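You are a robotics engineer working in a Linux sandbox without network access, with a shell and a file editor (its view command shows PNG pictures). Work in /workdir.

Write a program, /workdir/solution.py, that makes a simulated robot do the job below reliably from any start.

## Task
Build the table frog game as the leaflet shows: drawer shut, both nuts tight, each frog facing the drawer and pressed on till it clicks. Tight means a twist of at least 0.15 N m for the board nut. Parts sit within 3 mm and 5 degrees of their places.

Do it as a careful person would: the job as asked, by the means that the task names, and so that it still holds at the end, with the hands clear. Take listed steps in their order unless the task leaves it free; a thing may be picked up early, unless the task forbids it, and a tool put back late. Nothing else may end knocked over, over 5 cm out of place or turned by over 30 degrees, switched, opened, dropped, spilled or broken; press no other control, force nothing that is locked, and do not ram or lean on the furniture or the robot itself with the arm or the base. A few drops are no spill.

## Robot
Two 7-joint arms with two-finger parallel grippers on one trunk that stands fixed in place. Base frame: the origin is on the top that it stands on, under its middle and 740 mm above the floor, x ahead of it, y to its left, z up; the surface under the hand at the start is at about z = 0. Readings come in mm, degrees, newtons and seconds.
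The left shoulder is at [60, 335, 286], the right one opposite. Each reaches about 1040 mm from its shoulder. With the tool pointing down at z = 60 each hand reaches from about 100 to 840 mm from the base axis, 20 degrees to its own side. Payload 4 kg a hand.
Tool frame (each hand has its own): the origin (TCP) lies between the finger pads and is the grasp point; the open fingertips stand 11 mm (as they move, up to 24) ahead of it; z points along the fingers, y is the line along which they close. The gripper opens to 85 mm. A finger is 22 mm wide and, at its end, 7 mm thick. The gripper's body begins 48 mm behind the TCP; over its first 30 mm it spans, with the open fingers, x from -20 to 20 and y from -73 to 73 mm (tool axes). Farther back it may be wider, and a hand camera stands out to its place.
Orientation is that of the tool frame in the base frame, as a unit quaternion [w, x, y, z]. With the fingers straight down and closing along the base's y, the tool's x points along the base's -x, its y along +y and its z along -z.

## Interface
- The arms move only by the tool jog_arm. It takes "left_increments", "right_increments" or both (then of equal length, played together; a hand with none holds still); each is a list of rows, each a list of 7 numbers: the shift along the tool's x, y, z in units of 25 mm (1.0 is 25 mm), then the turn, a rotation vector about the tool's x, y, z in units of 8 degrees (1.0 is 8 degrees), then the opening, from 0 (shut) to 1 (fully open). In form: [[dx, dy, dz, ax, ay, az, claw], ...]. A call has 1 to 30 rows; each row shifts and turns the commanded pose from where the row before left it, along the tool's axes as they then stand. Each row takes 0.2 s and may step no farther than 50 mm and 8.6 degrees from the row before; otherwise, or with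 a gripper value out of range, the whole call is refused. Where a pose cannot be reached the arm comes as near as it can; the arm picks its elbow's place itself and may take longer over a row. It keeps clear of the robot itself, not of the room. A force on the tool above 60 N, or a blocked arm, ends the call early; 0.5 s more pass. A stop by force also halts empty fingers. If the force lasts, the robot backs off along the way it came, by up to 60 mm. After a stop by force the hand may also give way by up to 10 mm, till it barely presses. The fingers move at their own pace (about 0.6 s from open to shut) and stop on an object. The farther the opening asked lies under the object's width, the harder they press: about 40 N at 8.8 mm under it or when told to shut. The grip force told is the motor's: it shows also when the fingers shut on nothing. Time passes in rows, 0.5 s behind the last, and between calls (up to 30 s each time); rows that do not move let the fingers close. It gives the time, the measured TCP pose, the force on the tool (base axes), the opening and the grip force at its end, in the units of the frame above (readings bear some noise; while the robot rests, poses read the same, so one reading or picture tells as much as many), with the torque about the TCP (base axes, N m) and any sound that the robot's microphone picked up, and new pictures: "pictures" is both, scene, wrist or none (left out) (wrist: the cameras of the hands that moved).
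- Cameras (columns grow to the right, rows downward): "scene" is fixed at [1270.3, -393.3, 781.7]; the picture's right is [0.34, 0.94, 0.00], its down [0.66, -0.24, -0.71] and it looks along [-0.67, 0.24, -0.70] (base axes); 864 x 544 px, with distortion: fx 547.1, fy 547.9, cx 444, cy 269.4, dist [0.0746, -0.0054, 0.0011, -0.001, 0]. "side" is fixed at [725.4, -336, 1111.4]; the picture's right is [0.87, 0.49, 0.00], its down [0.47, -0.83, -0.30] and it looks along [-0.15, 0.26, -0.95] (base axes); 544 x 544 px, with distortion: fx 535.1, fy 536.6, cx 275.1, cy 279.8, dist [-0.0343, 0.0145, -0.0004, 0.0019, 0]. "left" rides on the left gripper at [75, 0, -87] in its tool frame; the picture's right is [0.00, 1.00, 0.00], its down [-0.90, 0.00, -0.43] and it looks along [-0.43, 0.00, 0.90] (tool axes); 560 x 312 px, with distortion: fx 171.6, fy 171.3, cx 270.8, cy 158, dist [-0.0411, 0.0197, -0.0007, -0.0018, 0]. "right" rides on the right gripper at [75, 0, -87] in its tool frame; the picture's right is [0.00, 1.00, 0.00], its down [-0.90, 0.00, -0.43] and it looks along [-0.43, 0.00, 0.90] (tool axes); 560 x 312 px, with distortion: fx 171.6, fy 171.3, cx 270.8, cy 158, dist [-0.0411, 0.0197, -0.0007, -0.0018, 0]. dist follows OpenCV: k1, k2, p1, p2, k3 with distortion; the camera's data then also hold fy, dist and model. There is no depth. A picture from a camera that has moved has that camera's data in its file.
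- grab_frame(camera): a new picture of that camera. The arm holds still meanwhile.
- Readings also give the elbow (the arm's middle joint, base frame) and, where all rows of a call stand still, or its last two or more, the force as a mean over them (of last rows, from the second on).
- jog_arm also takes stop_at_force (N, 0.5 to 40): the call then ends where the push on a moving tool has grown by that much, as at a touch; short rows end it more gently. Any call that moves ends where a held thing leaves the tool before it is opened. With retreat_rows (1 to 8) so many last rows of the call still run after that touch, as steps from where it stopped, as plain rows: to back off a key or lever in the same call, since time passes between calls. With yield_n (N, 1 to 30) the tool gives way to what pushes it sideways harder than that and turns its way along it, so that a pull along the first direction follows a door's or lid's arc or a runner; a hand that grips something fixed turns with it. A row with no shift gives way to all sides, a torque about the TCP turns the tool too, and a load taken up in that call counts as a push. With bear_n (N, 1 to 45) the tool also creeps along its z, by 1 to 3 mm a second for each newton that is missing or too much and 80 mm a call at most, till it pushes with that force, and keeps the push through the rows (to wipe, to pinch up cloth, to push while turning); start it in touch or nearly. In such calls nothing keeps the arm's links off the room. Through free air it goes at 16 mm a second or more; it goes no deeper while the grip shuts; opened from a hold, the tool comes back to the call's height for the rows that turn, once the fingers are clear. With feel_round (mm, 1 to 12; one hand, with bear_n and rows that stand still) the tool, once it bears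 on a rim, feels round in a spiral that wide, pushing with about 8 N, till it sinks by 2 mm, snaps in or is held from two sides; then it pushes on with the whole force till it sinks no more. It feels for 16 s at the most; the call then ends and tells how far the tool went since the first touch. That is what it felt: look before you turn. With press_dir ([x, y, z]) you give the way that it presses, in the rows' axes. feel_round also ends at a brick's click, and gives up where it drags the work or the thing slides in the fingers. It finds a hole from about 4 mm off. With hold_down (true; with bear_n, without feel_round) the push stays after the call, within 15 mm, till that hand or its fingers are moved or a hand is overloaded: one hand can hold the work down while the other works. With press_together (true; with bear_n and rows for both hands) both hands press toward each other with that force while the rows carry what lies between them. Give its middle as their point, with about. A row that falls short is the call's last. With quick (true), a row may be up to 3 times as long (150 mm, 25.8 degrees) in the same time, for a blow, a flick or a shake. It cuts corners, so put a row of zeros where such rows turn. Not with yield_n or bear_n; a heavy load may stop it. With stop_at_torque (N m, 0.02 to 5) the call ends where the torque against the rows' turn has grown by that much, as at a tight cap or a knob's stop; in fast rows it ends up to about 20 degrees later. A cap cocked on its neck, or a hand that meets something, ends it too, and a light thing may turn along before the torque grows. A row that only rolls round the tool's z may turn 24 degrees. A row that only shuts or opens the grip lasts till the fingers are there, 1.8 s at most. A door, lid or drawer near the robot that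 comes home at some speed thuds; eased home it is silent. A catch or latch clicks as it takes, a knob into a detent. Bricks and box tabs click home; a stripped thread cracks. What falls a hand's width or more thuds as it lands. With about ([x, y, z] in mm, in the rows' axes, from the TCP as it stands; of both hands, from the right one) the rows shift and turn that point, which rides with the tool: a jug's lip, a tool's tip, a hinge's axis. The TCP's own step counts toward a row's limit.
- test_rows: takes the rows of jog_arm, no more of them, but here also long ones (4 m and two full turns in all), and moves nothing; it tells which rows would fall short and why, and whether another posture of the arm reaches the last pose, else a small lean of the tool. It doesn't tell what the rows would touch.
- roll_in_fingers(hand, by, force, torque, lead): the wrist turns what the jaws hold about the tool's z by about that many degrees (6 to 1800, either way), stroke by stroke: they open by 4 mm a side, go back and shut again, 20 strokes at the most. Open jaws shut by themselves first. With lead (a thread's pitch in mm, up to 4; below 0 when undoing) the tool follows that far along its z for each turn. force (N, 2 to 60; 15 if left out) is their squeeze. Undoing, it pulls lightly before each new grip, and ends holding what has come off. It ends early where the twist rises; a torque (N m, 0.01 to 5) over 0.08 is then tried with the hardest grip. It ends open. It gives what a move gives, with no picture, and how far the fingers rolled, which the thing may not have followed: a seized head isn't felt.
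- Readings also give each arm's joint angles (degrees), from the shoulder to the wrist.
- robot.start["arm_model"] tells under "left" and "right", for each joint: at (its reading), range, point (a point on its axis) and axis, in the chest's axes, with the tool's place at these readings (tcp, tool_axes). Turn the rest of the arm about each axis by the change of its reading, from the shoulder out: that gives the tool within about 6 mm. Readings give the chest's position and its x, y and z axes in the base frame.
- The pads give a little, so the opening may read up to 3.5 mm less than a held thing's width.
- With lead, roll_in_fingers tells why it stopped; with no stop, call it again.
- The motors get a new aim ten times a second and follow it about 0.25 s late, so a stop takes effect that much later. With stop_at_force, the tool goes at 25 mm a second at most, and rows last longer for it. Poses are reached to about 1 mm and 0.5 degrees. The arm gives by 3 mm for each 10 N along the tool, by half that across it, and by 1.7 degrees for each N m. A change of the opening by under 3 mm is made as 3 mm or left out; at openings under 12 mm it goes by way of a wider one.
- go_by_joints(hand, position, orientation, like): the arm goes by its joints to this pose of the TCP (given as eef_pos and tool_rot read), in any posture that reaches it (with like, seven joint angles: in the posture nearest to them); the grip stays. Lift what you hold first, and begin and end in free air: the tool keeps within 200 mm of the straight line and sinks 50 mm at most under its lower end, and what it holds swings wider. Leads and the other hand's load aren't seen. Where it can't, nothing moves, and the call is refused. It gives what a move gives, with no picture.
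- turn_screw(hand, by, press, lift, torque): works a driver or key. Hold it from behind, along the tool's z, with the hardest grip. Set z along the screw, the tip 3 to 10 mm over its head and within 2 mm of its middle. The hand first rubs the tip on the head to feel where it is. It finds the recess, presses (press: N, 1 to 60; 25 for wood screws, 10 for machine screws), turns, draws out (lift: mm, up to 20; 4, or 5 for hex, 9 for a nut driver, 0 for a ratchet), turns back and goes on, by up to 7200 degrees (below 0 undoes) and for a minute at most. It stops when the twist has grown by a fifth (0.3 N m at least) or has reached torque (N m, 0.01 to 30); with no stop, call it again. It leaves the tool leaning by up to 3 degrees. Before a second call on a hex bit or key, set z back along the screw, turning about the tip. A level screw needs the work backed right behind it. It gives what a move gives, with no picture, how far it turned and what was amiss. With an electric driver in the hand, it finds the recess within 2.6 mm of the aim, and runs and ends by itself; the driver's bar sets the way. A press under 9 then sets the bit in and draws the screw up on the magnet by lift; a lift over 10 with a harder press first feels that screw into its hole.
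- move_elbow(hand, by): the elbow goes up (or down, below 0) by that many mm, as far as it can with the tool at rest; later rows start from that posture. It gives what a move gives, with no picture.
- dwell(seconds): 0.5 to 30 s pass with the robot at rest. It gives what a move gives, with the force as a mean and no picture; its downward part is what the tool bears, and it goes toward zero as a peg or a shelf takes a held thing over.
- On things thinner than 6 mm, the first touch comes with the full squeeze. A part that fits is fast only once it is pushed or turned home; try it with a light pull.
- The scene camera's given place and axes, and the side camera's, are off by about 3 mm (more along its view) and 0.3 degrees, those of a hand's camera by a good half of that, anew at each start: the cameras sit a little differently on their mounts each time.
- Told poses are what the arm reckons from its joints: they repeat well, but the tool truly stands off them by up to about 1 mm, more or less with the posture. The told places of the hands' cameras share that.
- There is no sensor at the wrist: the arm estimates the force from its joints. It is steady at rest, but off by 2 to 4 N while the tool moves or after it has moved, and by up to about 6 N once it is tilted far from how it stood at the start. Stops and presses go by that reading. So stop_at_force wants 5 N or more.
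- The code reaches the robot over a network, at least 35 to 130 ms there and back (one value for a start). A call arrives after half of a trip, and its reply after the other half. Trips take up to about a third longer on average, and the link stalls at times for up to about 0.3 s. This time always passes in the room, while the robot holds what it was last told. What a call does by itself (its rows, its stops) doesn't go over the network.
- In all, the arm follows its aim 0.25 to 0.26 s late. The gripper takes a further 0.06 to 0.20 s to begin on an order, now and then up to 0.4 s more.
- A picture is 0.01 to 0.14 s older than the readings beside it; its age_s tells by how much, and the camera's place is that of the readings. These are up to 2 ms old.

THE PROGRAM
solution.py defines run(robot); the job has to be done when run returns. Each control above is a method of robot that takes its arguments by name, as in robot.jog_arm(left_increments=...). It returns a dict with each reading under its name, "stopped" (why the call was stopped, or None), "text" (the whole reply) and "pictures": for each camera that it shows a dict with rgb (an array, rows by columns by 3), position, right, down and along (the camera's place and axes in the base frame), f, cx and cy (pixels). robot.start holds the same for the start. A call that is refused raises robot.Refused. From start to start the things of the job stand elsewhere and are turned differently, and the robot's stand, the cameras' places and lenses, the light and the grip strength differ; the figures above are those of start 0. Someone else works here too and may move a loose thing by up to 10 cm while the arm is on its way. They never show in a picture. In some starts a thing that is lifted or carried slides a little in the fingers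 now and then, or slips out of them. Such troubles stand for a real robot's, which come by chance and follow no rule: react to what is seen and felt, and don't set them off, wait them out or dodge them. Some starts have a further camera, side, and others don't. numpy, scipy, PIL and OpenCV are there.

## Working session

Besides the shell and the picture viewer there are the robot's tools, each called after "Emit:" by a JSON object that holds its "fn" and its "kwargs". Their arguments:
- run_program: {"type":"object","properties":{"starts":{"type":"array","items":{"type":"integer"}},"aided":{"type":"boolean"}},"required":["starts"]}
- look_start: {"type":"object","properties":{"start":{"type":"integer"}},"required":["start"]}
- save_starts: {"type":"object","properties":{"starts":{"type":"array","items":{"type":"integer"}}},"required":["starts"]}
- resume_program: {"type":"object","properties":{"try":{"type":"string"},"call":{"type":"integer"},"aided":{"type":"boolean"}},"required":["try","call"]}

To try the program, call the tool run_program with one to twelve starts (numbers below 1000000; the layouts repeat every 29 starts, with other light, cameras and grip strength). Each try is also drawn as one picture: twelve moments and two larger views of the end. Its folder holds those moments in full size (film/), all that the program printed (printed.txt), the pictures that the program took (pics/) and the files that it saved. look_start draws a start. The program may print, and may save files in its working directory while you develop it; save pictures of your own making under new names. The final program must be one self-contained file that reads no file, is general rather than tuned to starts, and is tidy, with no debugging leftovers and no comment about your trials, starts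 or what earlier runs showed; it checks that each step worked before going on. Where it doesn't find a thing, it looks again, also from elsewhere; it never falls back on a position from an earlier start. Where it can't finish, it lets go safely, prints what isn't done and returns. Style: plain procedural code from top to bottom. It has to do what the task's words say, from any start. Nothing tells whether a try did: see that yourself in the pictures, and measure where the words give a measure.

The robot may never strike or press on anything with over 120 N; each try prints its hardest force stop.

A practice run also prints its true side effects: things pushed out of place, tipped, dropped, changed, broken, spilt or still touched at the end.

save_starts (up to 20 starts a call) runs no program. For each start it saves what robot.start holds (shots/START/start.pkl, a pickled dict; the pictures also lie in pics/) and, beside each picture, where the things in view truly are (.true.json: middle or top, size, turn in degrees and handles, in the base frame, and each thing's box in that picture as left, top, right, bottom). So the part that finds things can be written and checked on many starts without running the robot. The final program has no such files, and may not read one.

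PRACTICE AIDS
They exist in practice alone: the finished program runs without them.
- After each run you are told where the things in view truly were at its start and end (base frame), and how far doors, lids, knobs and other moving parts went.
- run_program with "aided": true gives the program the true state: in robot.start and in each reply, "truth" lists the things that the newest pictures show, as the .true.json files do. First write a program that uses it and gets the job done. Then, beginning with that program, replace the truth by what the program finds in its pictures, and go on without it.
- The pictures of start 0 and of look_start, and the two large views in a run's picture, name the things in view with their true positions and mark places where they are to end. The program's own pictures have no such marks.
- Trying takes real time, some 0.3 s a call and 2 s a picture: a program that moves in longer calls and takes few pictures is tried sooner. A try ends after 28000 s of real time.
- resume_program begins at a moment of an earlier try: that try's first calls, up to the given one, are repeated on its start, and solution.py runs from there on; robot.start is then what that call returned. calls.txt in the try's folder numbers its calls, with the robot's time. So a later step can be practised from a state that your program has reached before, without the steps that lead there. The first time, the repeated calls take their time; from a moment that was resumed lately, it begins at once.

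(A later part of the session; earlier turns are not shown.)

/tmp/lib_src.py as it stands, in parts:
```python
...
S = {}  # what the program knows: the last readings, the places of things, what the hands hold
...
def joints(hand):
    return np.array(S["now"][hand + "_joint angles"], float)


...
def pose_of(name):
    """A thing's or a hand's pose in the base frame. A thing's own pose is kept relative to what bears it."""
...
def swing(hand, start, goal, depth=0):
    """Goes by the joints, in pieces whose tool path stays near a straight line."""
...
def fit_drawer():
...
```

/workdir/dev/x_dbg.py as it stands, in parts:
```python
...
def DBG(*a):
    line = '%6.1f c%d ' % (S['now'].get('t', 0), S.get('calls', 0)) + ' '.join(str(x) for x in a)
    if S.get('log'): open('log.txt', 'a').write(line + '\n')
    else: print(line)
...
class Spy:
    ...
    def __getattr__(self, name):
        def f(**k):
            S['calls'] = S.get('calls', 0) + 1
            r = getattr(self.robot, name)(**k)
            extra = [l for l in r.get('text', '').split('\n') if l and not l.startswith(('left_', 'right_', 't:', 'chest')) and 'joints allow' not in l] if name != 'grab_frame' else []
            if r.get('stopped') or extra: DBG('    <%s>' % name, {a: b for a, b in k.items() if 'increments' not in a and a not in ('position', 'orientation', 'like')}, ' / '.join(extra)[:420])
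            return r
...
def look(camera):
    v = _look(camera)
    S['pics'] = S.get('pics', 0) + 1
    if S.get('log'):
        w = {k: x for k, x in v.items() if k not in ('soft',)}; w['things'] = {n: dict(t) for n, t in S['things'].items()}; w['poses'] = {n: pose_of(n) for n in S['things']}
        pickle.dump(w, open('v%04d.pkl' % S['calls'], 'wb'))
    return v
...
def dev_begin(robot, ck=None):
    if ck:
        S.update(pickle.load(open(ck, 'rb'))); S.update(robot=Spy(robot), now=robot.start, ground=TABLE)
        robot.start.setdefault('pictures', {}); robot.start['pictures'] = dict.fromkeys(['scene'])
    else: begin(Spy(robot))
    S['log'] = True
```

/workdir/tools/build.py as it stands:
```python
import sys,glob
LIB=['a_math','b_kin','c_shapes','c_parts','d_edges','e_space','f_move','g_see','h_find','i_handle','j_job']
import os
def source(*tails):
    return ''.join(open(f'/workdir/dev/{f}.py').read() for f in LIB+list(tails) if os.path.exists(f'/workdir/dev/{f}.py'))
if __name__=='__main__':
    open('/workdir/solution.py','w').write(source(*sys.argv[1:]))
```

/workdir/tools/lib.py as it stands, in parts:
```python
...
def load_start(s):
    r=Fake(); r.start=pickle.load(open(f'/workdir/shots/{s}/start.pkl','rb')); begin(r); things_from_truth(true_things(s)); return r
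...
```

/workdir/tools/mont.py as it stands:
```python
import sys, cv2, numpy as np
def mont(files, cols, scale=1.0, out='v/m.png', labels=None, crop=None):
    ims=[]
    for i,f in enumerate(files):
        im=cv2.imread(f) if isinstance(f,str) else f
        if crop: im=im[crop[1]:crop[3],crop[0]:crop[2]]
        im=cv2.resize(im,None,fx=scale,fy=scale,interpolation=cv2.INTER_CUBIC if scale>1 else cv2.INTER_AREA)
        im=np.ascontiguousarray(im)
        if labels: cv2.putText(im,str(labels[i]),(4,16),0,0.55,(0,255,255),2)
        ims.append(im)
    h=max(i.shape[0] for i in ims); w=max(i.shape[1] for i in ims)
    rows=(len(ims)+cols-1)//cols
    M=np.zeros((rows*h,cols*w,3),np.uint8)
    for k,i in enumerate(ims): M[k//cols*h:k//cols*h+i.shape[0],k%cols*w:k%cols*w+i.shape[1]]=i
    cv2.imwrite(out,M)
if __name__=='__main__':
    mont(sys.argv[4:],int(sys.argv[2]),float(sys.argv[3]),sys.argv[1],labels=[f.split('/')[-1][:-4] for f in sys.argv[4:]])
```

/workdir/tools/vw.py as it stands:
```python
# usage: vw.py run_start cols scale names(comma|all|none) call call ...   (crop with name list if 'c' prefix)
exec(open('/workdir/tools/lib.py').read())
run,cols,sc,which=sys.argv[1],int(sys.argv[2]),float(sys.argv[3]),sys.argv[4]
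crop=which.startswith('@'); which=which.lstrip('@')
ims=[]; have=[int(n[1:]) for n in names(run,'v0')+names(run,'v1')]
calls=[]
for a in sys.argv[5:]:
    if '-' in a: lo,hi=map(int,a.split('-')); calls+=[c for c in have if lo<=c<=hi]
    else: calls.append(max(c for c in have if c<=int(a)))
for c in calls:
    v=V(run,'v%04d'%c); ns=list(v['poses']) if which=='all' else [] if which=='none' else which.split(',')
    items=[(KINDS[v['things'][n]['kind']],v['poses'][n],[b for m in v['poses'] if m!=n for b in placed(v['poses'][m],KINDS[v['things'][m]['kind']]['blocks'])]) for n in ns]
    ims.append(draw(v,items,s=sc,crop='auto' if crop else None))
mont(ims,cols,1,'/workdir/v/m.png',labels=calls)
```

Emit:
{"fn": "run_program", "kwargs": {"starts": [0,4,20,25]}}

```text
start 0: the program ran to its end; ended at 286 s after 106 calls; force stops 0; side effects: frog drawer is still touched; picture: runs/011_start0/film.png
truly, at the start (base frame, mm): frog game cabinet middle [471.0, 63.0, 40.0], turned 19.0 degrees; lane drawer middle [917.0, -156.0, 19.0], turned -53.0 degrees; lane divider middle [668.0, 13.0, 26.0], turned -22.0 degrees; lane divider middle [687.0, 59.0, 26.0], turned -22.0 degrees; painted backboard middle [706.0, 105.0, 74.0], turned -22.0 degrees; hole board middle [212.0, 103.0, 19.0], turned -12.0 degrees; mill wheel middle [561.0, -141.0, 13.0], turned -63.0 degrees; board nut middle [308.0, -33.0, 7.0], turned 28.0 degrees; board nut middle [346.0, -221.0, 7.0], turned 62.0 degrees; big brass frog middle [409.0, -207.0, 19.0], turned 114.0 degrees; small brass frog middle [408.0, -121.0, 14.0], turned -92.0 degrees; small brass frog middle [175.0, -116.0, 14.0], turned -78.0 degrees; leaflet middle [434.0, 321.0, 133.0], turned 4.0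 degrees; board holder middle [687.0, 59.0, 11.0], turned -22.0 degrees
truly, at the end (base frame, mm): frog game cabinet middle [426.0, -74.0, 40.0], turned 165.0 degrees; lane drawer middle [897.0, -172.0, 80.0], turned -53.0 degrees; lane divider middle [668.0, 13.0, 26.0], turned -22.0 degrees; lane divider middle [687.0, 59.0, 26.0], turned -22.0 degrees; painted backboard middle [706.0, 105.0, 74.0], turned -22.0 degrees; hole board middle [212.0, 103.0, 19.0], turned -12.0 degrees; mill wheel middle [561.0, -141.0, 13.0], turned -63.0 degrees; board nut middle [308.0, -33.0, 7.0], turned 28.0 degrees; board nut middle [346.0, -221.0, 7.0], turned 62.0 degrees; big brass frog middle [409.0, -207.0, 19.0], turned 114.0 degrees; small brass frog middle [230.0, -39.0, 22.0], turned -26.0 degrees; small brass frog middle [175.0, -116.0, 14.0], turned -78.0 degrees; board holder middle [687.0, 59.0, 11.0], turned -22.0 degrees; leaflet middle [434.0, 321.0, 133.0], turned 4.0 degrees
TROUBLE go_by_joints was refused: it found no way there; nothing moved

start 4: the program ran to its end; ended at 264 s after 96 calls; force stops 0; side effects: none; picture: runs/011_start4/film.png
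truly, at the start (base frame, mm): frog game cabinet middle [453.0, 19.0, 40.0], turned 5.0 degrees; lane drawer middle [904.0, -52.0, 19.0], turned -11.0 degrees; lane divider middle [700.0, -75.0, 26.0], turned 7.0 degrees; lane divider middle [694.0, -26.0, 26.0], turned 7.0 degrees; painted backboard middle [688.0, 24.0, 74.0], turned 7.0 degrees; hole board middle [228.0, 50.0, 19.0], turned 92.0 degrees; mill wheel middle [486.0, -122.0, 13.0], turned -118.0 degrees; board nut middle [192.0, 242.0, 7.0], turned 158.0 degrees; board nut middle [114.0, 53.0, 7.0], turned 120.0 degrees; big brass frog middle [139.0, -245.0, 19.0], turned -128.0 degrees; small brass frog middle [433.0, 154.0, 14.0], turned 35.0 degrees; small brass frog middle [234.0, -193.0, 14.0], turned 177.0 degrees; leaflet middle [523.0, 312.0, 133.0], turned 7.0 degrees; board holder middle [694.0, -26.0, 11.0], turned 7.0 degrees
truly, at the end (base frame, mm): frog game cabinet middle [453.0, 19.0, 40.0], turned 5.0 degrees; lane drawer middle [966.0, -47.0, 19.0], turned -13.0 degrees; lane divider middle [700.0, -75.0, 26.0], turned 7.0 degrees; lane divider middle [694.0, -26.0, 26.0], turned 7.0 degrees; painted backboard middle [688.0, 24.0, 74.0], turned 7.0 degrees; hole board middle [228.0, 50.0, 19.0], turned 92.0 degrees; mill wheel middle [291.0, -100.0, 13.0], turned -175.0 degrees; board nut middle [192.0, 242.0, 7.0], turned 158.0 degrees; board nut middle [114.0, 53.0, 7.0], turned 120.0 degrees; big brass frog middle [139.0, -245.0, 19.0], turned -128.0 degrees; small brass frog middle [433.0, 154.0, 14.0], turned 35.0 degrees; small brass frog middle [234.0, -193.0, 14.0], turned 177.0 degrees; board holder middle [694.0, -26.0, 11.0], turned 7.0 degrees; leaflet middle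 [523.0, 312.0, 133.0], turned 7.0 degrees
TROUBLE the drawer isn't where it was

start 20: the program ran to its end; ended at 268 s after 106 calls; force stops 0; side effects: none; picture: runs/011_start20/film.png
truly, at the start (base frame, mm): frog game cabinet middle [417.0, -17.0, 40.0], turned 14.0 degrees; lane drawer middle [898.0, -73.0, 19.0], turned -103.0 degrees; lane divider middle [680.0, 4.0, 26.0], turned -27.0 degrees; lane divider middle [703.0, 48.0, 26.0], turned -27.0 degrees; painted backboard middle [726.0, 93.0, 74.0], turned -27.0 degrees; hole board middle [195.0, 42.0, 19.0], turned 0.0 degrees; mill wheel middle [109.0, -76.0, 13.0], turned -66.0 degrees; board nut middle [6.0, -153.0, 7.0], turned -72.0 degrees; board nut middle [169.0, 216.0, 7.0], turned 118.0 degrees; big brass frog middle [237.0, -151.0, 19.0], turned -39.0 degrees; small brass frog middle [148.0, -273.0, 14.0], turned -60.0 degrees; small brass frog middle [85.0, -171.0, 14.0], turned 173.0 degrees; leaflet middle [435.0, 324.0, 133.0], turned -9.0 degrees; board holder middle [703.0, 48.0, 11.0], turned -27.0 degrees
truly, at the end (base frame, mm): frog game cabinet middle [416.0, -17.0, 40.0], turned 14.0 degrees; lane drawer middle [434.0, -94.0, 30.0], turned 14.0 degrees; lane divider middle [680.0, 4.0, 26.0], turned -27.0 degrees; lane divider middle [703.0, 48.0, 26.0], turned -27.0 degrees; painted backboard middle [726.0, 93.0, 74.0], turned -27.0 degrees; hole board middle [195.0, 42.0, 19.0], turned 0.0 degrees; mill wheel middle [109.0, -76.0, 13.0], turned -66.0 degrees; board nut middle [6.0, -153.0, 7.0], turned -72.0 degrees; board nut middle [169.0, 216.0, 7.0], turned 118.0 degrees; big brass frog middle [237.0, -151.0, 19.0], turned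 -39.0 degrees; small brass frog middle [148.0, -273.0, 14.0], turned -60.0 degrees; small brass frog middle [85.0, -171.0, 14.0], turned 173.0 degrees; board holder middle [703.0, 48.0, 11.0], turned -27.0 degrees; leaflet middle [435.0, 324.0, 133.0], turned -9.0 degrees

start 25: the program ran to its end; ended at 303 s after 126 calls; force stops 0; side effects: none; picture: runs/011_start25/film.png
truly, at the start (base frame, mm): frog game cabinet middle [514.0, 54.0, 40.0], turned -7.0 degrees; lane drawer middle [843.0, -201.0, 19.0], turned -176.0 degrees; lane divider middle [713.0, -5.0, 26.0], turned -10.0 degrees; lane divider middle [721.0, 44.0, 26.0], turned -10.0 degrees; painted backboard middle [730.0, 93.0, 74.0], turned -10.0 degrees; hole board middle [261.0, 59.0, 19.0], turned 98.0 degrees; mill wheel middle [518.0, -79.0, 13.0], turned -85.0 degrees; board nut middle [426.0, -225.0, 7.0], turned -8.0 degrees; board nut middle [254.0, -146.0, 7.0], turned 16.0 degrees; big brass frog middle [420.0, -102.0, 19.0], turned 165.0 degrees; small brass frog middle [243.0, -261.0, 14.0], turned -143.0 degrees; small brass frog middle [53.0, -113.0, 14.0], turned -125.0 degrees; leaflet middle [495.0, 288.0, 133.0], turned -1.0 degrees; board holder middle [721.0, 44.0, 11.0], turned -10.0 degrees
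truly, at the end (base frame, mm): frog game cabinet middle [374.0, -251.0, 40.0], turned 90.0 degrees; lane drawer middle [528.0, -252.0, 19.0], turned 91.0 degrees; lane divider middle [713.0, -5.0, 26.0], turned -10.0 degrees; lane divider middle [721.0, 44.0, 26.0], turned -10.0 degrees; painted backboard middle [730.0, 93.0, 74.0], turned -10.0 degrees; hole board middle [261.0, 59.0, 19.0], turned 98.0 degrees; mill wheel middle [518.0, -79.0, 13.0], turned -85.0 degrees; board nut middle [369.0, 119.0, 7.0], turned 75.0 degrees; board nut middle [254.0, -146.0, 7.0], turned 16.0 degrees; big brass frog middle [420.0, -102.0, 19.0], turned 165.0 degrees; small brass frog middle [243.0, -261.0, 14.0], turned -143.0 degrees; small brass frog middle [53.0, -113.0, 14.0], turned -125.0 degrees; board holder middle [721.0, 44.0, 11.0], turned -10.0 degrees; leaflet middle [495.0, 288.0, 133.0], turned -1.0 degrees
```

```bash
cd /workdir; for s in 0 4 20 25; do echo == $s; sed -n '/checkpoint survey/,$p' runs/011_start$s/log.txt | cut -c1-200; done
```

```text
== 0
 188.4 c61 == checkpoint survey cpu 15 pics 26
 188.4 c61 workplace [425.0 -75.0 0.0 | yaw 165.0 tilt 0.0] move ['small frog 1'] 61
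 188.4 c61 stopover small frog 1 [230.5 -38.9 0.0 | yaw -26.0 tilt 0.0]
 188.4 c61 pick small frog 1 ('small frog 1', 'right', 26) 37 [390.1 -108.6 17.6 | yaw -91.5 tilt 78.3] [410.4 -125.1 26.7 | yaw -39.4 tilt 44.7]
 197.1 c65   locate small frog 1 0.80 [0.22 -0.13 1.61 | -0.38 -0.22 0.03]
 202.2 c68   grasp [0.28 -0.03 0.59 | 0.08 -0.12 0.14] opening 34.3 of 32 [0.6, 1.4, 0.4]
 205.2 c71   held small frog 1 0.82 [0.36 0.55 -1.08 | -0.58 0.05 -0.00]
 215.4 c74   held small frog 1 0.79 [0.53 0.63 -1.01 | -0.66 -0.11 0.07]
 217.2 c76     <jog_arm> {'stop_at_force': 7} stopped in row 6 (right hand): the force on the tool changed by as much as was asked; the commanded pose now lies on the row's line, as far along as the t
 219.2 c76   set down small frog 1 [-0.36 0.48 0.34 | 0.16 0.24 -0.03] [0.5, -1.0, 2.2]
 221.8 c79   locate small frog 1 0.79 [0.32 -0.71 0.09 | 0.00 -0.00 -0.26]
 221.8 c79 workplace [425.0 -75.0 0.0 | yaw 165.0 tilt 0.0] move [] 36
 221.8 c79 fetch cabinet 18 16 ['20', '24', '26']
 221.8 c79 pick cabinet ('cabinet', 'right', 5) 20 [470.6 62.3 -0.9 | yaw 19.0 tilt 0.1] [450.0 122.0 82.1 | yaw 19.0 tilt 0.1]
 234.6 c83   locate cabinet 0.91 [-0.02 0.15 0.23 | 0.26 0.05 -0.02]
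 239.2 c86   grasp [0.89 0.09 0.37 | -0.27 0.15 0.24] opening 24.0 of 24 [1.7, -2.0, 1.0]
 243.0 c89   held cabinet 0.79 [-1.69 2.20 0.03 | 2.06 -0.07 0.35]
 253.1 c91   held cabinet 0.85 [-1.90 2.48 -0.69 | 2.21 0.10 0.29]
 254.8 c93     <jog_arm> {'stop_at_force': 7} stopped in row 6 (right hand): the force on the tool changed by as much as was asked; the commanded pose now lies on the row's line, as far along as the t
 256.9 c93   set down cabinet [0.21 0.96 1.71 | -0.09 0.03 0.11] [1.7, -0.2, -10.5]
 260.5 c96   locate cabinet 0.90 [-0.36 -0.78 -0.99 | 0.14 0.03 -0.24]
 260.5 c96 workplace [425.1 -75.2 0.0 | yaw 164.9 tilt 0.0] stay [] 10
 260.5 c96 == checkpoint cabinet cpu 19 pics 34
 260.5 c96 fetch drawer 24 0 []
 260.5 c96 stopover drawer [490.0 100.0 0.0 | yaw -105.1 tilt 0.0]
 260.5 c96 pick drawer ('drawer', 'right', 31) 50 [919.2 -157.8 -2.3 | yaw -53.1 tilt 0.1] [866.0 -101.8 33.3 | yaw -143.1 tilt 35.0]
 278.1 c99   locate drawer 0.88 [-2.56 -0.87 1.33 | 0.11 -0.06 0.00]
 282.6 c102   grasp [0.51 -0.15 -0.74 | -0.22 0.07 -0.05] opening 7.3 of 6.6 [2.2, -1.8, 0.6]
 285.8 c105   held drawer 0.73 [-0.23 1.12 0.62 | 0.36 0.17 0.32]
 285.8 c106 TROUBLE go_by_joints was refused: it found no way there; nothing moved
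== 4
 212.2 c71 == checkpoint survey cpu 16 pics 28
 212.2 c71 workplace [452.4 18.7 0.0 | yaw 4.8 tilt 0.0] stay ['wheel'] 28
 212.2 c71 stopover wheel [290.0 -100.0 0.0 | yaw 4.8 tilt 0.0]
 212.2 c71 pick wheel ('wheel', 'left', 1) 22 [486.0 -123.6 -0.1 | yaw 62.0 tilt 0.0] [486.0 -123.6 26.5 | yaw 62.0 tilt 0.0]
 231.5 c77   locate wheel 0.69 [1.02 1.09 -0.03 | -0.01 0.01 0.17]
 235.8 c80   grasp [0.31 -0.37 -1.02 | 0.02 -0.25 -0.36] opening 25.2 of 25.4 [-0.3, 0.1, -1.1]
 238.7 c83   held wheel 0.84 [-0.40 -0.01 -0.54 | 0.05 -0.01 0.58]
 241.7 c85   held wheel 0.75 [-0.79 0.04 -1.06 | 0.22 0.19 0.58]
 245.0 c87   set down wheel [0.06 -0.18 -0.53 | -0.02 -0.03 0.06] [0.0, 1.3, 3.2]
 247.5 c90   locate wheel 0.72 [0.79 0.01 -0.15 | -0.00 0.01 0.08]
 247.5 c90 workplace [452.4 18.7 0.0 | yaw 4.8 tilt 0.0] stay [] 3
 247.5 c90 == checkpoint cabinet cpu 20 pics 32
 247.5 c90 fetch drawer 22 0 []
 247.5 c90 stopover drawer [470.0 -220.0 0.0 | yaw 94.8 tilt 0.0]
 247.5 c90 pick drawer ('drawer', 'right', 3) 42 [903.4 -52.5 -0.5 | yaw -11.1 tilt 0.0] [861.1 -88.7 34.7 | yaw 168.9 tilt 35.0]
 264.1 c96   locate drawer 0.27 [0.61 -6.42 0.44 | -0.04 0.01 -2.04]
 264.1 c96 TROUBLE the drawer isn't where it was
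== 20
 202.5 c64 == checkpoint survey cpu 16 pics 26
 202.5 c64 workplace [415.6 -16.0 0.0 | yaw 13.6 tilt 0.0] stay [] 0
 202.5 c64 == checkpoint cabinet cpu 16 pics 26
 202.5 c64 fetch drawer 22 0 []
 202.5 c64 stopover drawer [450.0 -240.0 0.0 | yaw -166.4 tilt 0.0]
 202.5 c64 pick drawer ('drawer', 'right', 95) 43 [898.5 -70.5 -1.0 | yaw -103.3 tilt 0.0] [872.3 -143.1 34.6 | yaw -13.3 tilt 35.0]
 211.8 c68   locate drawer 0.89 [1.91 -3.39 -1.14 | -0.04 -0.20 0.29]
 216.4 c71   grasp [-0.20 -0.74 -0.44 | 0.17 -0.28 -0.03] opening 6.8 of 6.6 [0.7, 1.4, -0.7]
 219.8 c74   held drawer 0.93 [-0.11 0.71 -0.02 | 0.31 -0.41 0.00]
 225.9 c77   held drawer 0.83 [0.14 0.62 0.18 | 0.37 -0.81 -0.14]
 227.6 c79     <jog_arm> {'stop_at_force': 7} stopped in row 6 (right hand): the force on the tool changed by as much as was asked; the commanded pose now lies on the row's line, as far along as the t
 229.8 c79   set down drawer [-0.57 -0.07 2.06 | 0.23 0.28 -0.11] [0.9, 1.7, -0.9]
 232.4 c82   locate drawer 0.92 [-0.29 0.61 0.02 | 0.10 -0.13 0.28]
 232.4 c82 fetch drawer 22 20 ['27', '29', '42']
 232.4 c82 pick drawer ('drawer', 'right', 7) 27 [451.0 -240.3 0.0 | yaw -166.2 tilt 0.2] [465.9 -191.7 37.7 | yaw -166.2 tilt 0.2]
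 238.8 c86   locate drawer 0.93 [1.36 0.84 0.01 | -0.02 0.03 0.03]
 243.6 c89   grasp [0.42 0.40 -0.29 | -0.06 -0.21 -0.34] opening 29.2 of 28.7 [1.0, 0.5, -1.7]
 246.7 c92   held drawer 0.90 [-0.51 0.19 0.27 | 0.03 -0.36 -0.25]
 255.8 c95   held drawer 0.88 [-0.68 0.04 0.33 | -0.18 -0.28 -0.22]
 255.8 c95   locate cabinet 0.94 [-2.43 -0.37 0.55 | 0.00 0.02 0.04]
 255.8 c95   aim [1.31 -0.64 39.20 | -0.29 -0.27 -0.30]
 257.6 c97   held drawer 0.95 [-0.66 0.04 0.39 | -0.16 -0.27 -0.28]
 257.6 c97   locate cabinet 0.98 [-0.42 -0.05 -0.11 | 0.01 -0.02 0.31]
 257.6 c97   aim [-0.87 0.39 -0.22 | 0.08 -0.16 -0.08]
 258.5 c99   held drawer 0.93 [-0.64 0.05 0.40 | -0.14 -0.29 -0.29]
 258.5 c99   locate cabinet 1.00 [0.18 -0.07 -0.04 | -0.00 0.00 0.03]
 258.5 c99   aim [0.45 -6.99 27.99 | 0.10 -0.19 -0.12]
 260.4 c101   held drawer 0.82 [-0.78 0.04 0.48 | -0.19 -0.06 -0.14]
 260.4 c101   locate cabinet 0.90 [0.31 -0.14 0.29 | 0.02 0.05 -0.40]
 260.4 c101   aim [0.47 0.13 -0.20 | -0.37 0.50 0.30]
 265.4 c103   slid [-0.56 -50.21 2.44 | -0.35 -0.31 0.18] [2.7, -0.3, -3.2]
 268.0 c106 == checkpoint drawer cpu 19 pics 37
== 25
 199.6 c65 == checkpoint survey cpu 14 pics 28
 199.6 c65 workplace [375.0 -250.0 0.0 | yaw 90.0 tilt 0.0] move ['nut 1'] 65
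 199.6 c65 stopover nut 1 [370.0 120.0 0.0 | yaw 82.8 tilt 0.0]
 199.6 c65 pick nut 1 ('nut 1', 'right', 4) 15 [427.0 -225.1 -0.5 | yaw 0.0 tilt 0.0] [427.0 -225.1 26.6 | yaw -120.0 tilt 0.0]
 206.8 c68   locate nut 1 0.97 [-0.66 0.10 0.38 | -0.00 0.00 0.00]
 211.3 c71   grasp [-0.19 -0.44 -0.16 | 0.02 -0.26 -0.10] opening 24.0 of 25.5 [1.5, 0.6, -1.1]
 214.3 c74   held nut 1 0.78 [-0.63 -0.47 -0.88 | -0.54 0.09 0.00]
 218.2 c77   held nut 1 0.96 [-0.60 -0.36 -1.09 | -0.90 0.05 -0.00]
 221.9 c79   set down nut 1 [0.62 -0.33 -0.58 | -0.27 -0.31 -0.14] [-0.2, 0.6, 2.4]
 224.5 c82   locate nut 1 0.97 [-0.40 0.42 -0.11 | -0.00 0.00 0.00]
 224.5 c82 workplace [375.0 -250.0 0.0 | yaw 90.0 tilt 0.0] move [] 40
 224.5 c82 fetch cabinet 16 13 ['36', '38', '40']
 224.5 c82 pick cabinet ('cabinet', 'left', 0) 36 [514.4 54.7 -1.2 | yaw -7.2 tilt 0.1] [522.3 117.1 82.0 | yaw 172.8 tilt 0.1]
 243.0 c88   locate cabinet 0.93 [-0.48 0.33 0.72 | 0.03 -0.01 0.02]
 247.7 c91   grasp [0.39 0.05 -0.17 | -0.17 -0.41 0.04] opening 24.0 of 24 [1.0, -1.4, 2.1]
 251.4 c94   held cabinet 0.85 [0.77 1.72 -1.05 | 1.32 -0.14 -0.00]
 260.2 c97   held cabinet 0.80 [0.14 2.30 -0.68 | 1.73 -0.03 -0.41]
 263.7 c99   set down cabinet [-0.67 -0.82 0.95 | -0.05 -0.20 -0.25] [1.0, 0.2, -8.8]
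 267.0 c102   locate cabinet 0.80 [0.32 -0.53 -0.84 | 0.12 -0.02 0.45]
 267.0 c102 workplace [376.3 -250.4 0.0 | yaw 90.2 tilt 0.0] stay [] 11
 267.0 c102 == checkpoint cabinet cpu 19 pics 36
 267.0 c102 fetch drawer 16 4 ['73', '77', '84']
 267.0 c102 pick drawer ('drawer', 'right', 58) 73 [844.3 -202.0 -1.2 | yaw -175.7 tilt 0.0] [810.0 -160.8 35.7 | yaw 4.3 tilt 20.0]
 278.4 c107   locate drawer 0.96 [-0.06 -1.24 -0.18 | -0.04 -0.02 0.09]
 283.6 c110   grasp [-0.02 -0.22 0.83 | -0.09 -0.02 -0.06] opening 28.8 of 28.7 [-0.3, -0.7, 0.3]
 286.6 c113   held drawer 0.92 [0.36 0.49 0.88 | -0.10 -0.01 -0.09]
 293.0 c115   held drawer 0.94 [0.32 0.50 0.95 | -0.12 0.02 -0.07]
 293.0 c115   locate cabinet 0.81 [-0.24 0.08 -0.36 | -0.13 0.03 0.54]
 293.0 c115   aim [-0.32 0.39 40.62 | -0.15 -0.04 -0.56]
 294.9 c117   held drawer 0.94 [0.36 0.48 0.95 | -0.18 0.01 -0.08]
 294.9 c117   locate cabinet 0.86 [-0.42 -0.12 -0.30 | 0.07 -0.01 -0.21]
 294.9 c117   aim [0.27 0.52 0.92 | 0.21 0.05 0.14]
 295.9 c119   held drawer 0.95 [0.38 0.46 0.90 | -0.21 -0.03 -0.09]
 295.9 c119   locate cabinet 0.88 [0.30 0.42 0.19 | 0.00 -0.02 -0.04]
 295.9 c119   aim [0.38 -6.80 28.20 | 0.18 0.03 0.16]
 297.9 c121   held drawer 0.92 [0.32 0.51 0.88 | -0.18 -0.01 -0.14]
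 297.9 c121   locate cabinet 0.93 [-0.78 -1.19 0.50 | -0.07 -0.01 -0.01]
 297.9 c121   aim [1.11 0.58 -1.57 | -0.28 -0.19 0.14]
 298.8 c123     <jog_arm> {'stop_at_force': 8} stopped in row 4 (right hand): the force on the tool changed by as much as was asked; the commanded pose now lies on the row's line, as far along as the 
 300.3 c123   slid [0.49 -124.43 2.58 | -0.19 0.14 -0.29] [-0.1, -0.1, -3.3]
 302.9 c126 == checkpoint drawer cpu 20 pics 43
```

```bash
cd /workdir; tail -3 runs/011_start0/calls.txt | cut -c1-400; python3 tools/vw.py 11_25 2 1.7 cabinet,drawer 121 126; cat > /tmp/t15.py <<'E'
exec(open('/workdir/tools/lib.py').read())
load_start(0)
print(open('/workdir/runs/011_start0/calls.txt').read()[-900:])
E
```

```text
103 284.2 s jog_arm
104 285.8 s jog_arm
105 285.9 s grab_frame
```

View /workdir/v/m.png

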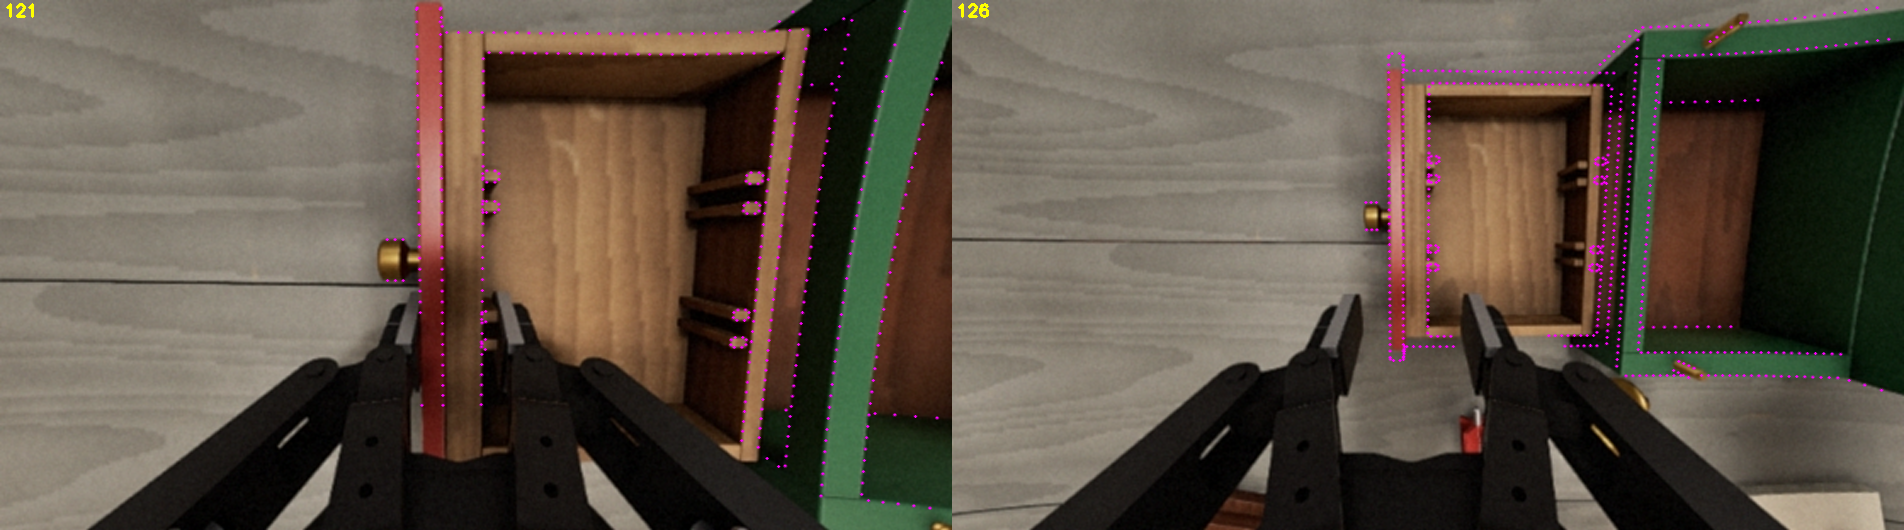

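```bash
cd /workdir; python3 - <<'E'
p='dev/x_dbg.py'; s=open(p).read()
s=s.replace("w['poses'] = {n: pose_of(n) for n in S['things']}","w['poses'] = {n: pose_of(n) for n in S['things']}; w['S'] = {k: x for k, x in S.items() if k not in ('robot', 'now', 'ground')}")
s=s.replace("S.update(pickle.load(open(ck, 'rb')));","d = pickle.load(open(ck, 'rb')); S.update(d.get('S', d));")
s=s.replace("            r = getattr(self.robot, name)(**k)\n","""            try: r = getattr(self.robot, name)(**k)
            except self.Refused as e:
                S['calls'] -= 1; DBG('    REFUSED', name, e, {a: np.round(b, 1) for a, b in k.items() if 'increments' not in a and a != 'hand'}, 'from', joints(k['hand']) if 'hand' in k else ''); raise
""")
s=s.replace("' / '.join(extra)[:420])","' / '.join(extra).replace('the force on the tool changed by as much as was asked', 'touch').replace(\"; the commanded pose now lies on the row's line, as far along as the tool came\", '')[:600])")
open(p,'w').write(s)
E
cat > dev/t4.py <<'E'
def run(robot):
    dev_begin(robot,'/workdir/runs/011_start0/ck_cabinet.pkl')
    S['things']=pickle.load(open('/workdir/runs/011_start0/v0105.pkl','rb'))['things']; S['claw']['right']=0
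    try:
        fit_drawer()
    except Trouble as t: print('TROUBLE', t); DBG('TROUBLE', t)
E
python3 tools/build.py x_dbg t4
```

```text
(no output)
```

Emit:
{"fn": "resume_program", "kwargs": {"try": "runs/011_start0", "call": 105}}

```text
start 0: the program ran to its end; ended at 288 s after 1 calls; force stops 0; side effects: frog drawer is still touched; picture: runs/012_start0/film.png
truly, at the start (base frame, mm): frog game cabinet middle [471.0, 63.0, 40.0], turned 19.0 degrees; lane drawer middle [917.0, -156.0, 19.0], turned -53.0 degrees; lane divider middle [668.0, 13.0, 26.0], turned -22.0 degrees; lane divider middle [687.0, 59.0, 26.0], turned -22.0 degrees; painted backboard middle [706.0, 105.0, 74.0], turned -22.0 degrees; hole board middle [212.0, 103.0, 19.0], turned -12.0 degrees; mill wheel middle [561.0, -141.0, 13.0], turned -63.0 degrees; board nut middle [308.0, -33.0, 7.0], turned 28.0 degrees; board nut middle [346.0, -221.0, 7.0], turned 62.0 degrees; big brass frog middle [409.0, -207.0, 19.0], turned 114.0 degrees; small brass frog middle [408.0, -121.0, 14.0], turned -92.0 degrees; small brass frog middle [175.0, -116.0, 14.0], turned -78.0 degrees; leaflet middle [434.0, 321.0, 133.0], turned 4.0 degrees; board holder middle [687.0, 59.0, 11.0], turned -22.0 degrees
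truly, at the end (base frame, mm): frog game cabinet middle [426.0, -74.0, 40.0], turned 165.0 degrees; lane drawer middle [897.0, -172.0, 80.0], turned -53.0 degrees; lane divider middle [668.0, 13.0, 26.0], turned -22.0 degrees; lane divider middle [687.0, 59.0, 26.0], turned -22.0 degrees; painted backboard middle [706.0, 105.0, 74.0], turned -22.0 degrees; hole board middle [212.0, 103.0, 19.0], turned -12.0 degrees; mill wheel middle [561.0, -141.0, 13.0], turned -63.0 degrees; board nut middle [308.0, -33.0, 7.0], turned 28.0 degrees; board nut middle [346.0, -221.0, 7.0], turned 62.0 degrees; big brass frog middle [409.0, -207.0, 19.0], turned 114.0 degrees; small brass frog middle [230.0, -39.0, 22.0], turned -26.0 degrees; small brass frog middle [175.0, -116.0, 14.0], turned -78.0 degrees; board holder middle [687.0, 59.0, 11.0], turned -22.0 degrees; leaflet middle [434.0, 321.0, 133.0], turned 4.0 degrees
TROUBLE go_by_joints was refused: it found no way there; nothing moved
```

```bash
cd /workdir; ls runs | tail -1; cat runs/012*/log.txt | cut -c1-400
```

```text
012_start0
 285.9 c96 fetch drawer 24 0 []
 285.9 c96 stopover drawer [490.0 100.0 0.0 | yaw -105.1 tilt 0.0]
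 285.9 c96     REFUSED go_by_joints it found no way there; nothing moved {'position': array([ 765.7, -135.1,  500.1]), 'orientation': array([0.1, 0.9, 0.1, 0.3]), 'like': array([25.1, 38.3, 10.2, 28.6,  8.8, 76.8, -7.3])} from [   9.3   61.2    0.2   54.8  -27.9   35.6 -133.4]
 285.9 c96 TROUBLE go_by_joints was refused: it found no way there; nothing moved
```

```bash
cd /workdir; cat > dev/t4.py <<'E'
def run(robot):
    dev_begin(robot,'/workdir/runs/011_start0/ck_cabinet.pkl')
    S['things']=pickle.load(open('/workdir/runs/011_start0/v0105.pkl','rb'))['things']; S['claw']['right']=0
    goal=np.array([25.1, 38.3, 10.2, 28.6,  8.8, 76.8, -7.3])
    for q in (goal, goal+[0,-4,0,8,0,-4,0], goal+[0,-10,0,20,0,-10,0],(goal+joints('right'))/2,goal,goal+[0,4,0,-8,0,4,0],goal+[0,8,0,-16,0,8,0]):
        try: swing('right',joints('right'),q); DBG('ok',q,joints('right'))
        except Trouble as t: pass
E
python3 tools/build.py x_dbg t4
```

```text
(no output)
```

Emit:
{"fn": "resume_program", "kwargs": {"try": "runs/011_start0", "call": 105}}

```text
start 0: the program ran to its end; ended at 291 s after 7 calls; force stops 0; side effects: frog drawer is still touched; picture: runs/013_start0/film.png
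truly, at the start (base frame, mm): frog game cabinet middle [471.0, 63.0, 40.0], turned 19.0 degrees; lane drawer middle [917.0, -156.0, 19.0], turned -53.0 degrees; lane divider middle [668.0, 13.0, 26.0], turned -22.0 degrees; lane divider middle [687.0, 59.0, 26.0], turned -22.0 degrees; painted backboard middle [706.0, 105.0, 74.0], turned -22.0 degrees; hole board middle [212.0, 103.0, 19.0], turned -12.0 degrees; mill wheel middle [561.0, -141.0, 13.0], turned -63.0 degrees; board nut middle [308.0, -33.0, 7.0], turned 28.0 degrees; board nut middle [346.0, -221.0, 7.0], turned 62.0 degrees; big brass frog middle [409.0, -207.0, 19.0], turned 114.0 degrees; small brass frog middle [408.0, -121.0, 14.0], turned -92.0 degrees; small brass frog middle [175.0, -116.0, 14.0], turned -78.0 degrees; leaflet middle [434.0, 321.0, 133.0], turned 4.0 degrees; board holder middle [687.0, 59.0, 11.0], turned -22.0 degrees
truly, at the end (base frame, mm): frog game cabinet middle [426.0, -74.0, 40.0], turned 165.0 degrees; lane drawer middle [892.0, -58.0, 315.0], turned 33.0 degrees; lane divider middle [668.0, 13.0, 26.0], turned -22.0 degrees; lane divider middle [687.0, 59.0, 26.0], turned -22.0 degrees; painted backboard middle [706.0, 105.0, 74.0], turned -22.0 degrees; hole board middle [212.0, 103.0, 19.0], turned -12.0 degrees; mill wheel middle [561.0, -141.0, 13.0], turned -63.0 degrees; board nut middle [308.0, -33.0, 7.0], turned 28.0 degrees; board nut middle [346.0, -221.0, 7.0], turned 62.0 degrees; big brass frog middle [409.0, -207.0, 19.0], turned 114.0 degrees; small brass frog middle [230.0, -39.0, 22.0], turned -26.0 degrees; small brass frog middle [175.0, -116.0, 14.0], turned -78.0 degrees; board holder middle [687.0, 59.0, 11.0], turned -22.0 degrees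; leaflet middle [434.0, 321.0, 133.0], turned 4.0 degrees
```

```bash
cd /workdir; cat runs/013*/log.txt | cut -c1-400
```

```text
 285.9 c96     REFUSED go_by_joints it found no way there; nothing moved {'position': array([ 765.7, -135.6,  500.8]), 'orientation': array([0.1, 0.9, 0.1, 0.3]), 'like': array([25.1, 38.3, 10.2, 28.6,  8.8, 76.8, -7.3])} from [   9.3   61.2    0.2   54.8  -27.9   35.6 -133.4]
 285.9 c96     REFUSED go_by_joints it found no way there; nothing moved {'position': array([ 752.9, -146.7,  497.2]), 'orientation': array([0.1, 0.9, 0.1, 0.3]), 'like': array([25.1, 34.3, 10.2, 36.6,  8.8, 72.8, -7.3])} from [   9.3   61.2    0.2   54.8  -27.9   35.6 -133.4]
 285.9 c96     REFUSED go_by_joints it found no way there; nothing moved {'position': array([ 728.6, -163.4,  487.4]), 'orientation': array([0.1, 0.9, 0.1, 0.3]), 'like': array([25.1, 28.3, 10.2, 48.6,  8.8, 66.8, -7.3])} from [   9.3   61.2    0.2   54.8  -27.9   35.6 -133.4]
 291.0 c97 ok [ 17.2   49.75   5.2   41.7   -9.55  56.2  -70.35] [ 17.1  49.8   4.7  41.6  -8.9  56.4 -70.8]
 291.0 c97     REFUSED go_by_joints it found no way there; nothing moved {'position': array([ 765.7, -135.6,  500.8]), 'orientation': array([0.1, 0.9, 0.1, 0.3]), 'like': array([25.1, 38.3, 10.2, 28.6,  8.8, 76.8, -7.3])} from [ 17.1  49.8   4.7  41.6  -8.9  56.4 -70.8]
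 291.0 c97     REFUSED go_by_joints it found no way there; nothing moved {'position': array([ 775.8, -124.7,  502. ]), 'orientation': array([0.1, 0.9, 0.1, 0.3]), 'like': array([25.1, 42.3, 10.2, 20.6,  8.8, 80.8, -7.3])} from [ 17.1  49.8   4.7  41.6  -8.9  56.4 -70.8]
 291.0 c97     REFUSED go_by_joints it found no way there; nothing moved {'position': array([ 783.2, -114.1,  500.8]), 'orientation': array([0.1, 0.9, 0.1, 0.3]), 'like': array([25.1, 46.3, 10.2, 12.6,  8.8, 84.8, -7.3])} from [ 17.1  49.8   4.7  41.6  -8.9  56.4 -70.8]
```

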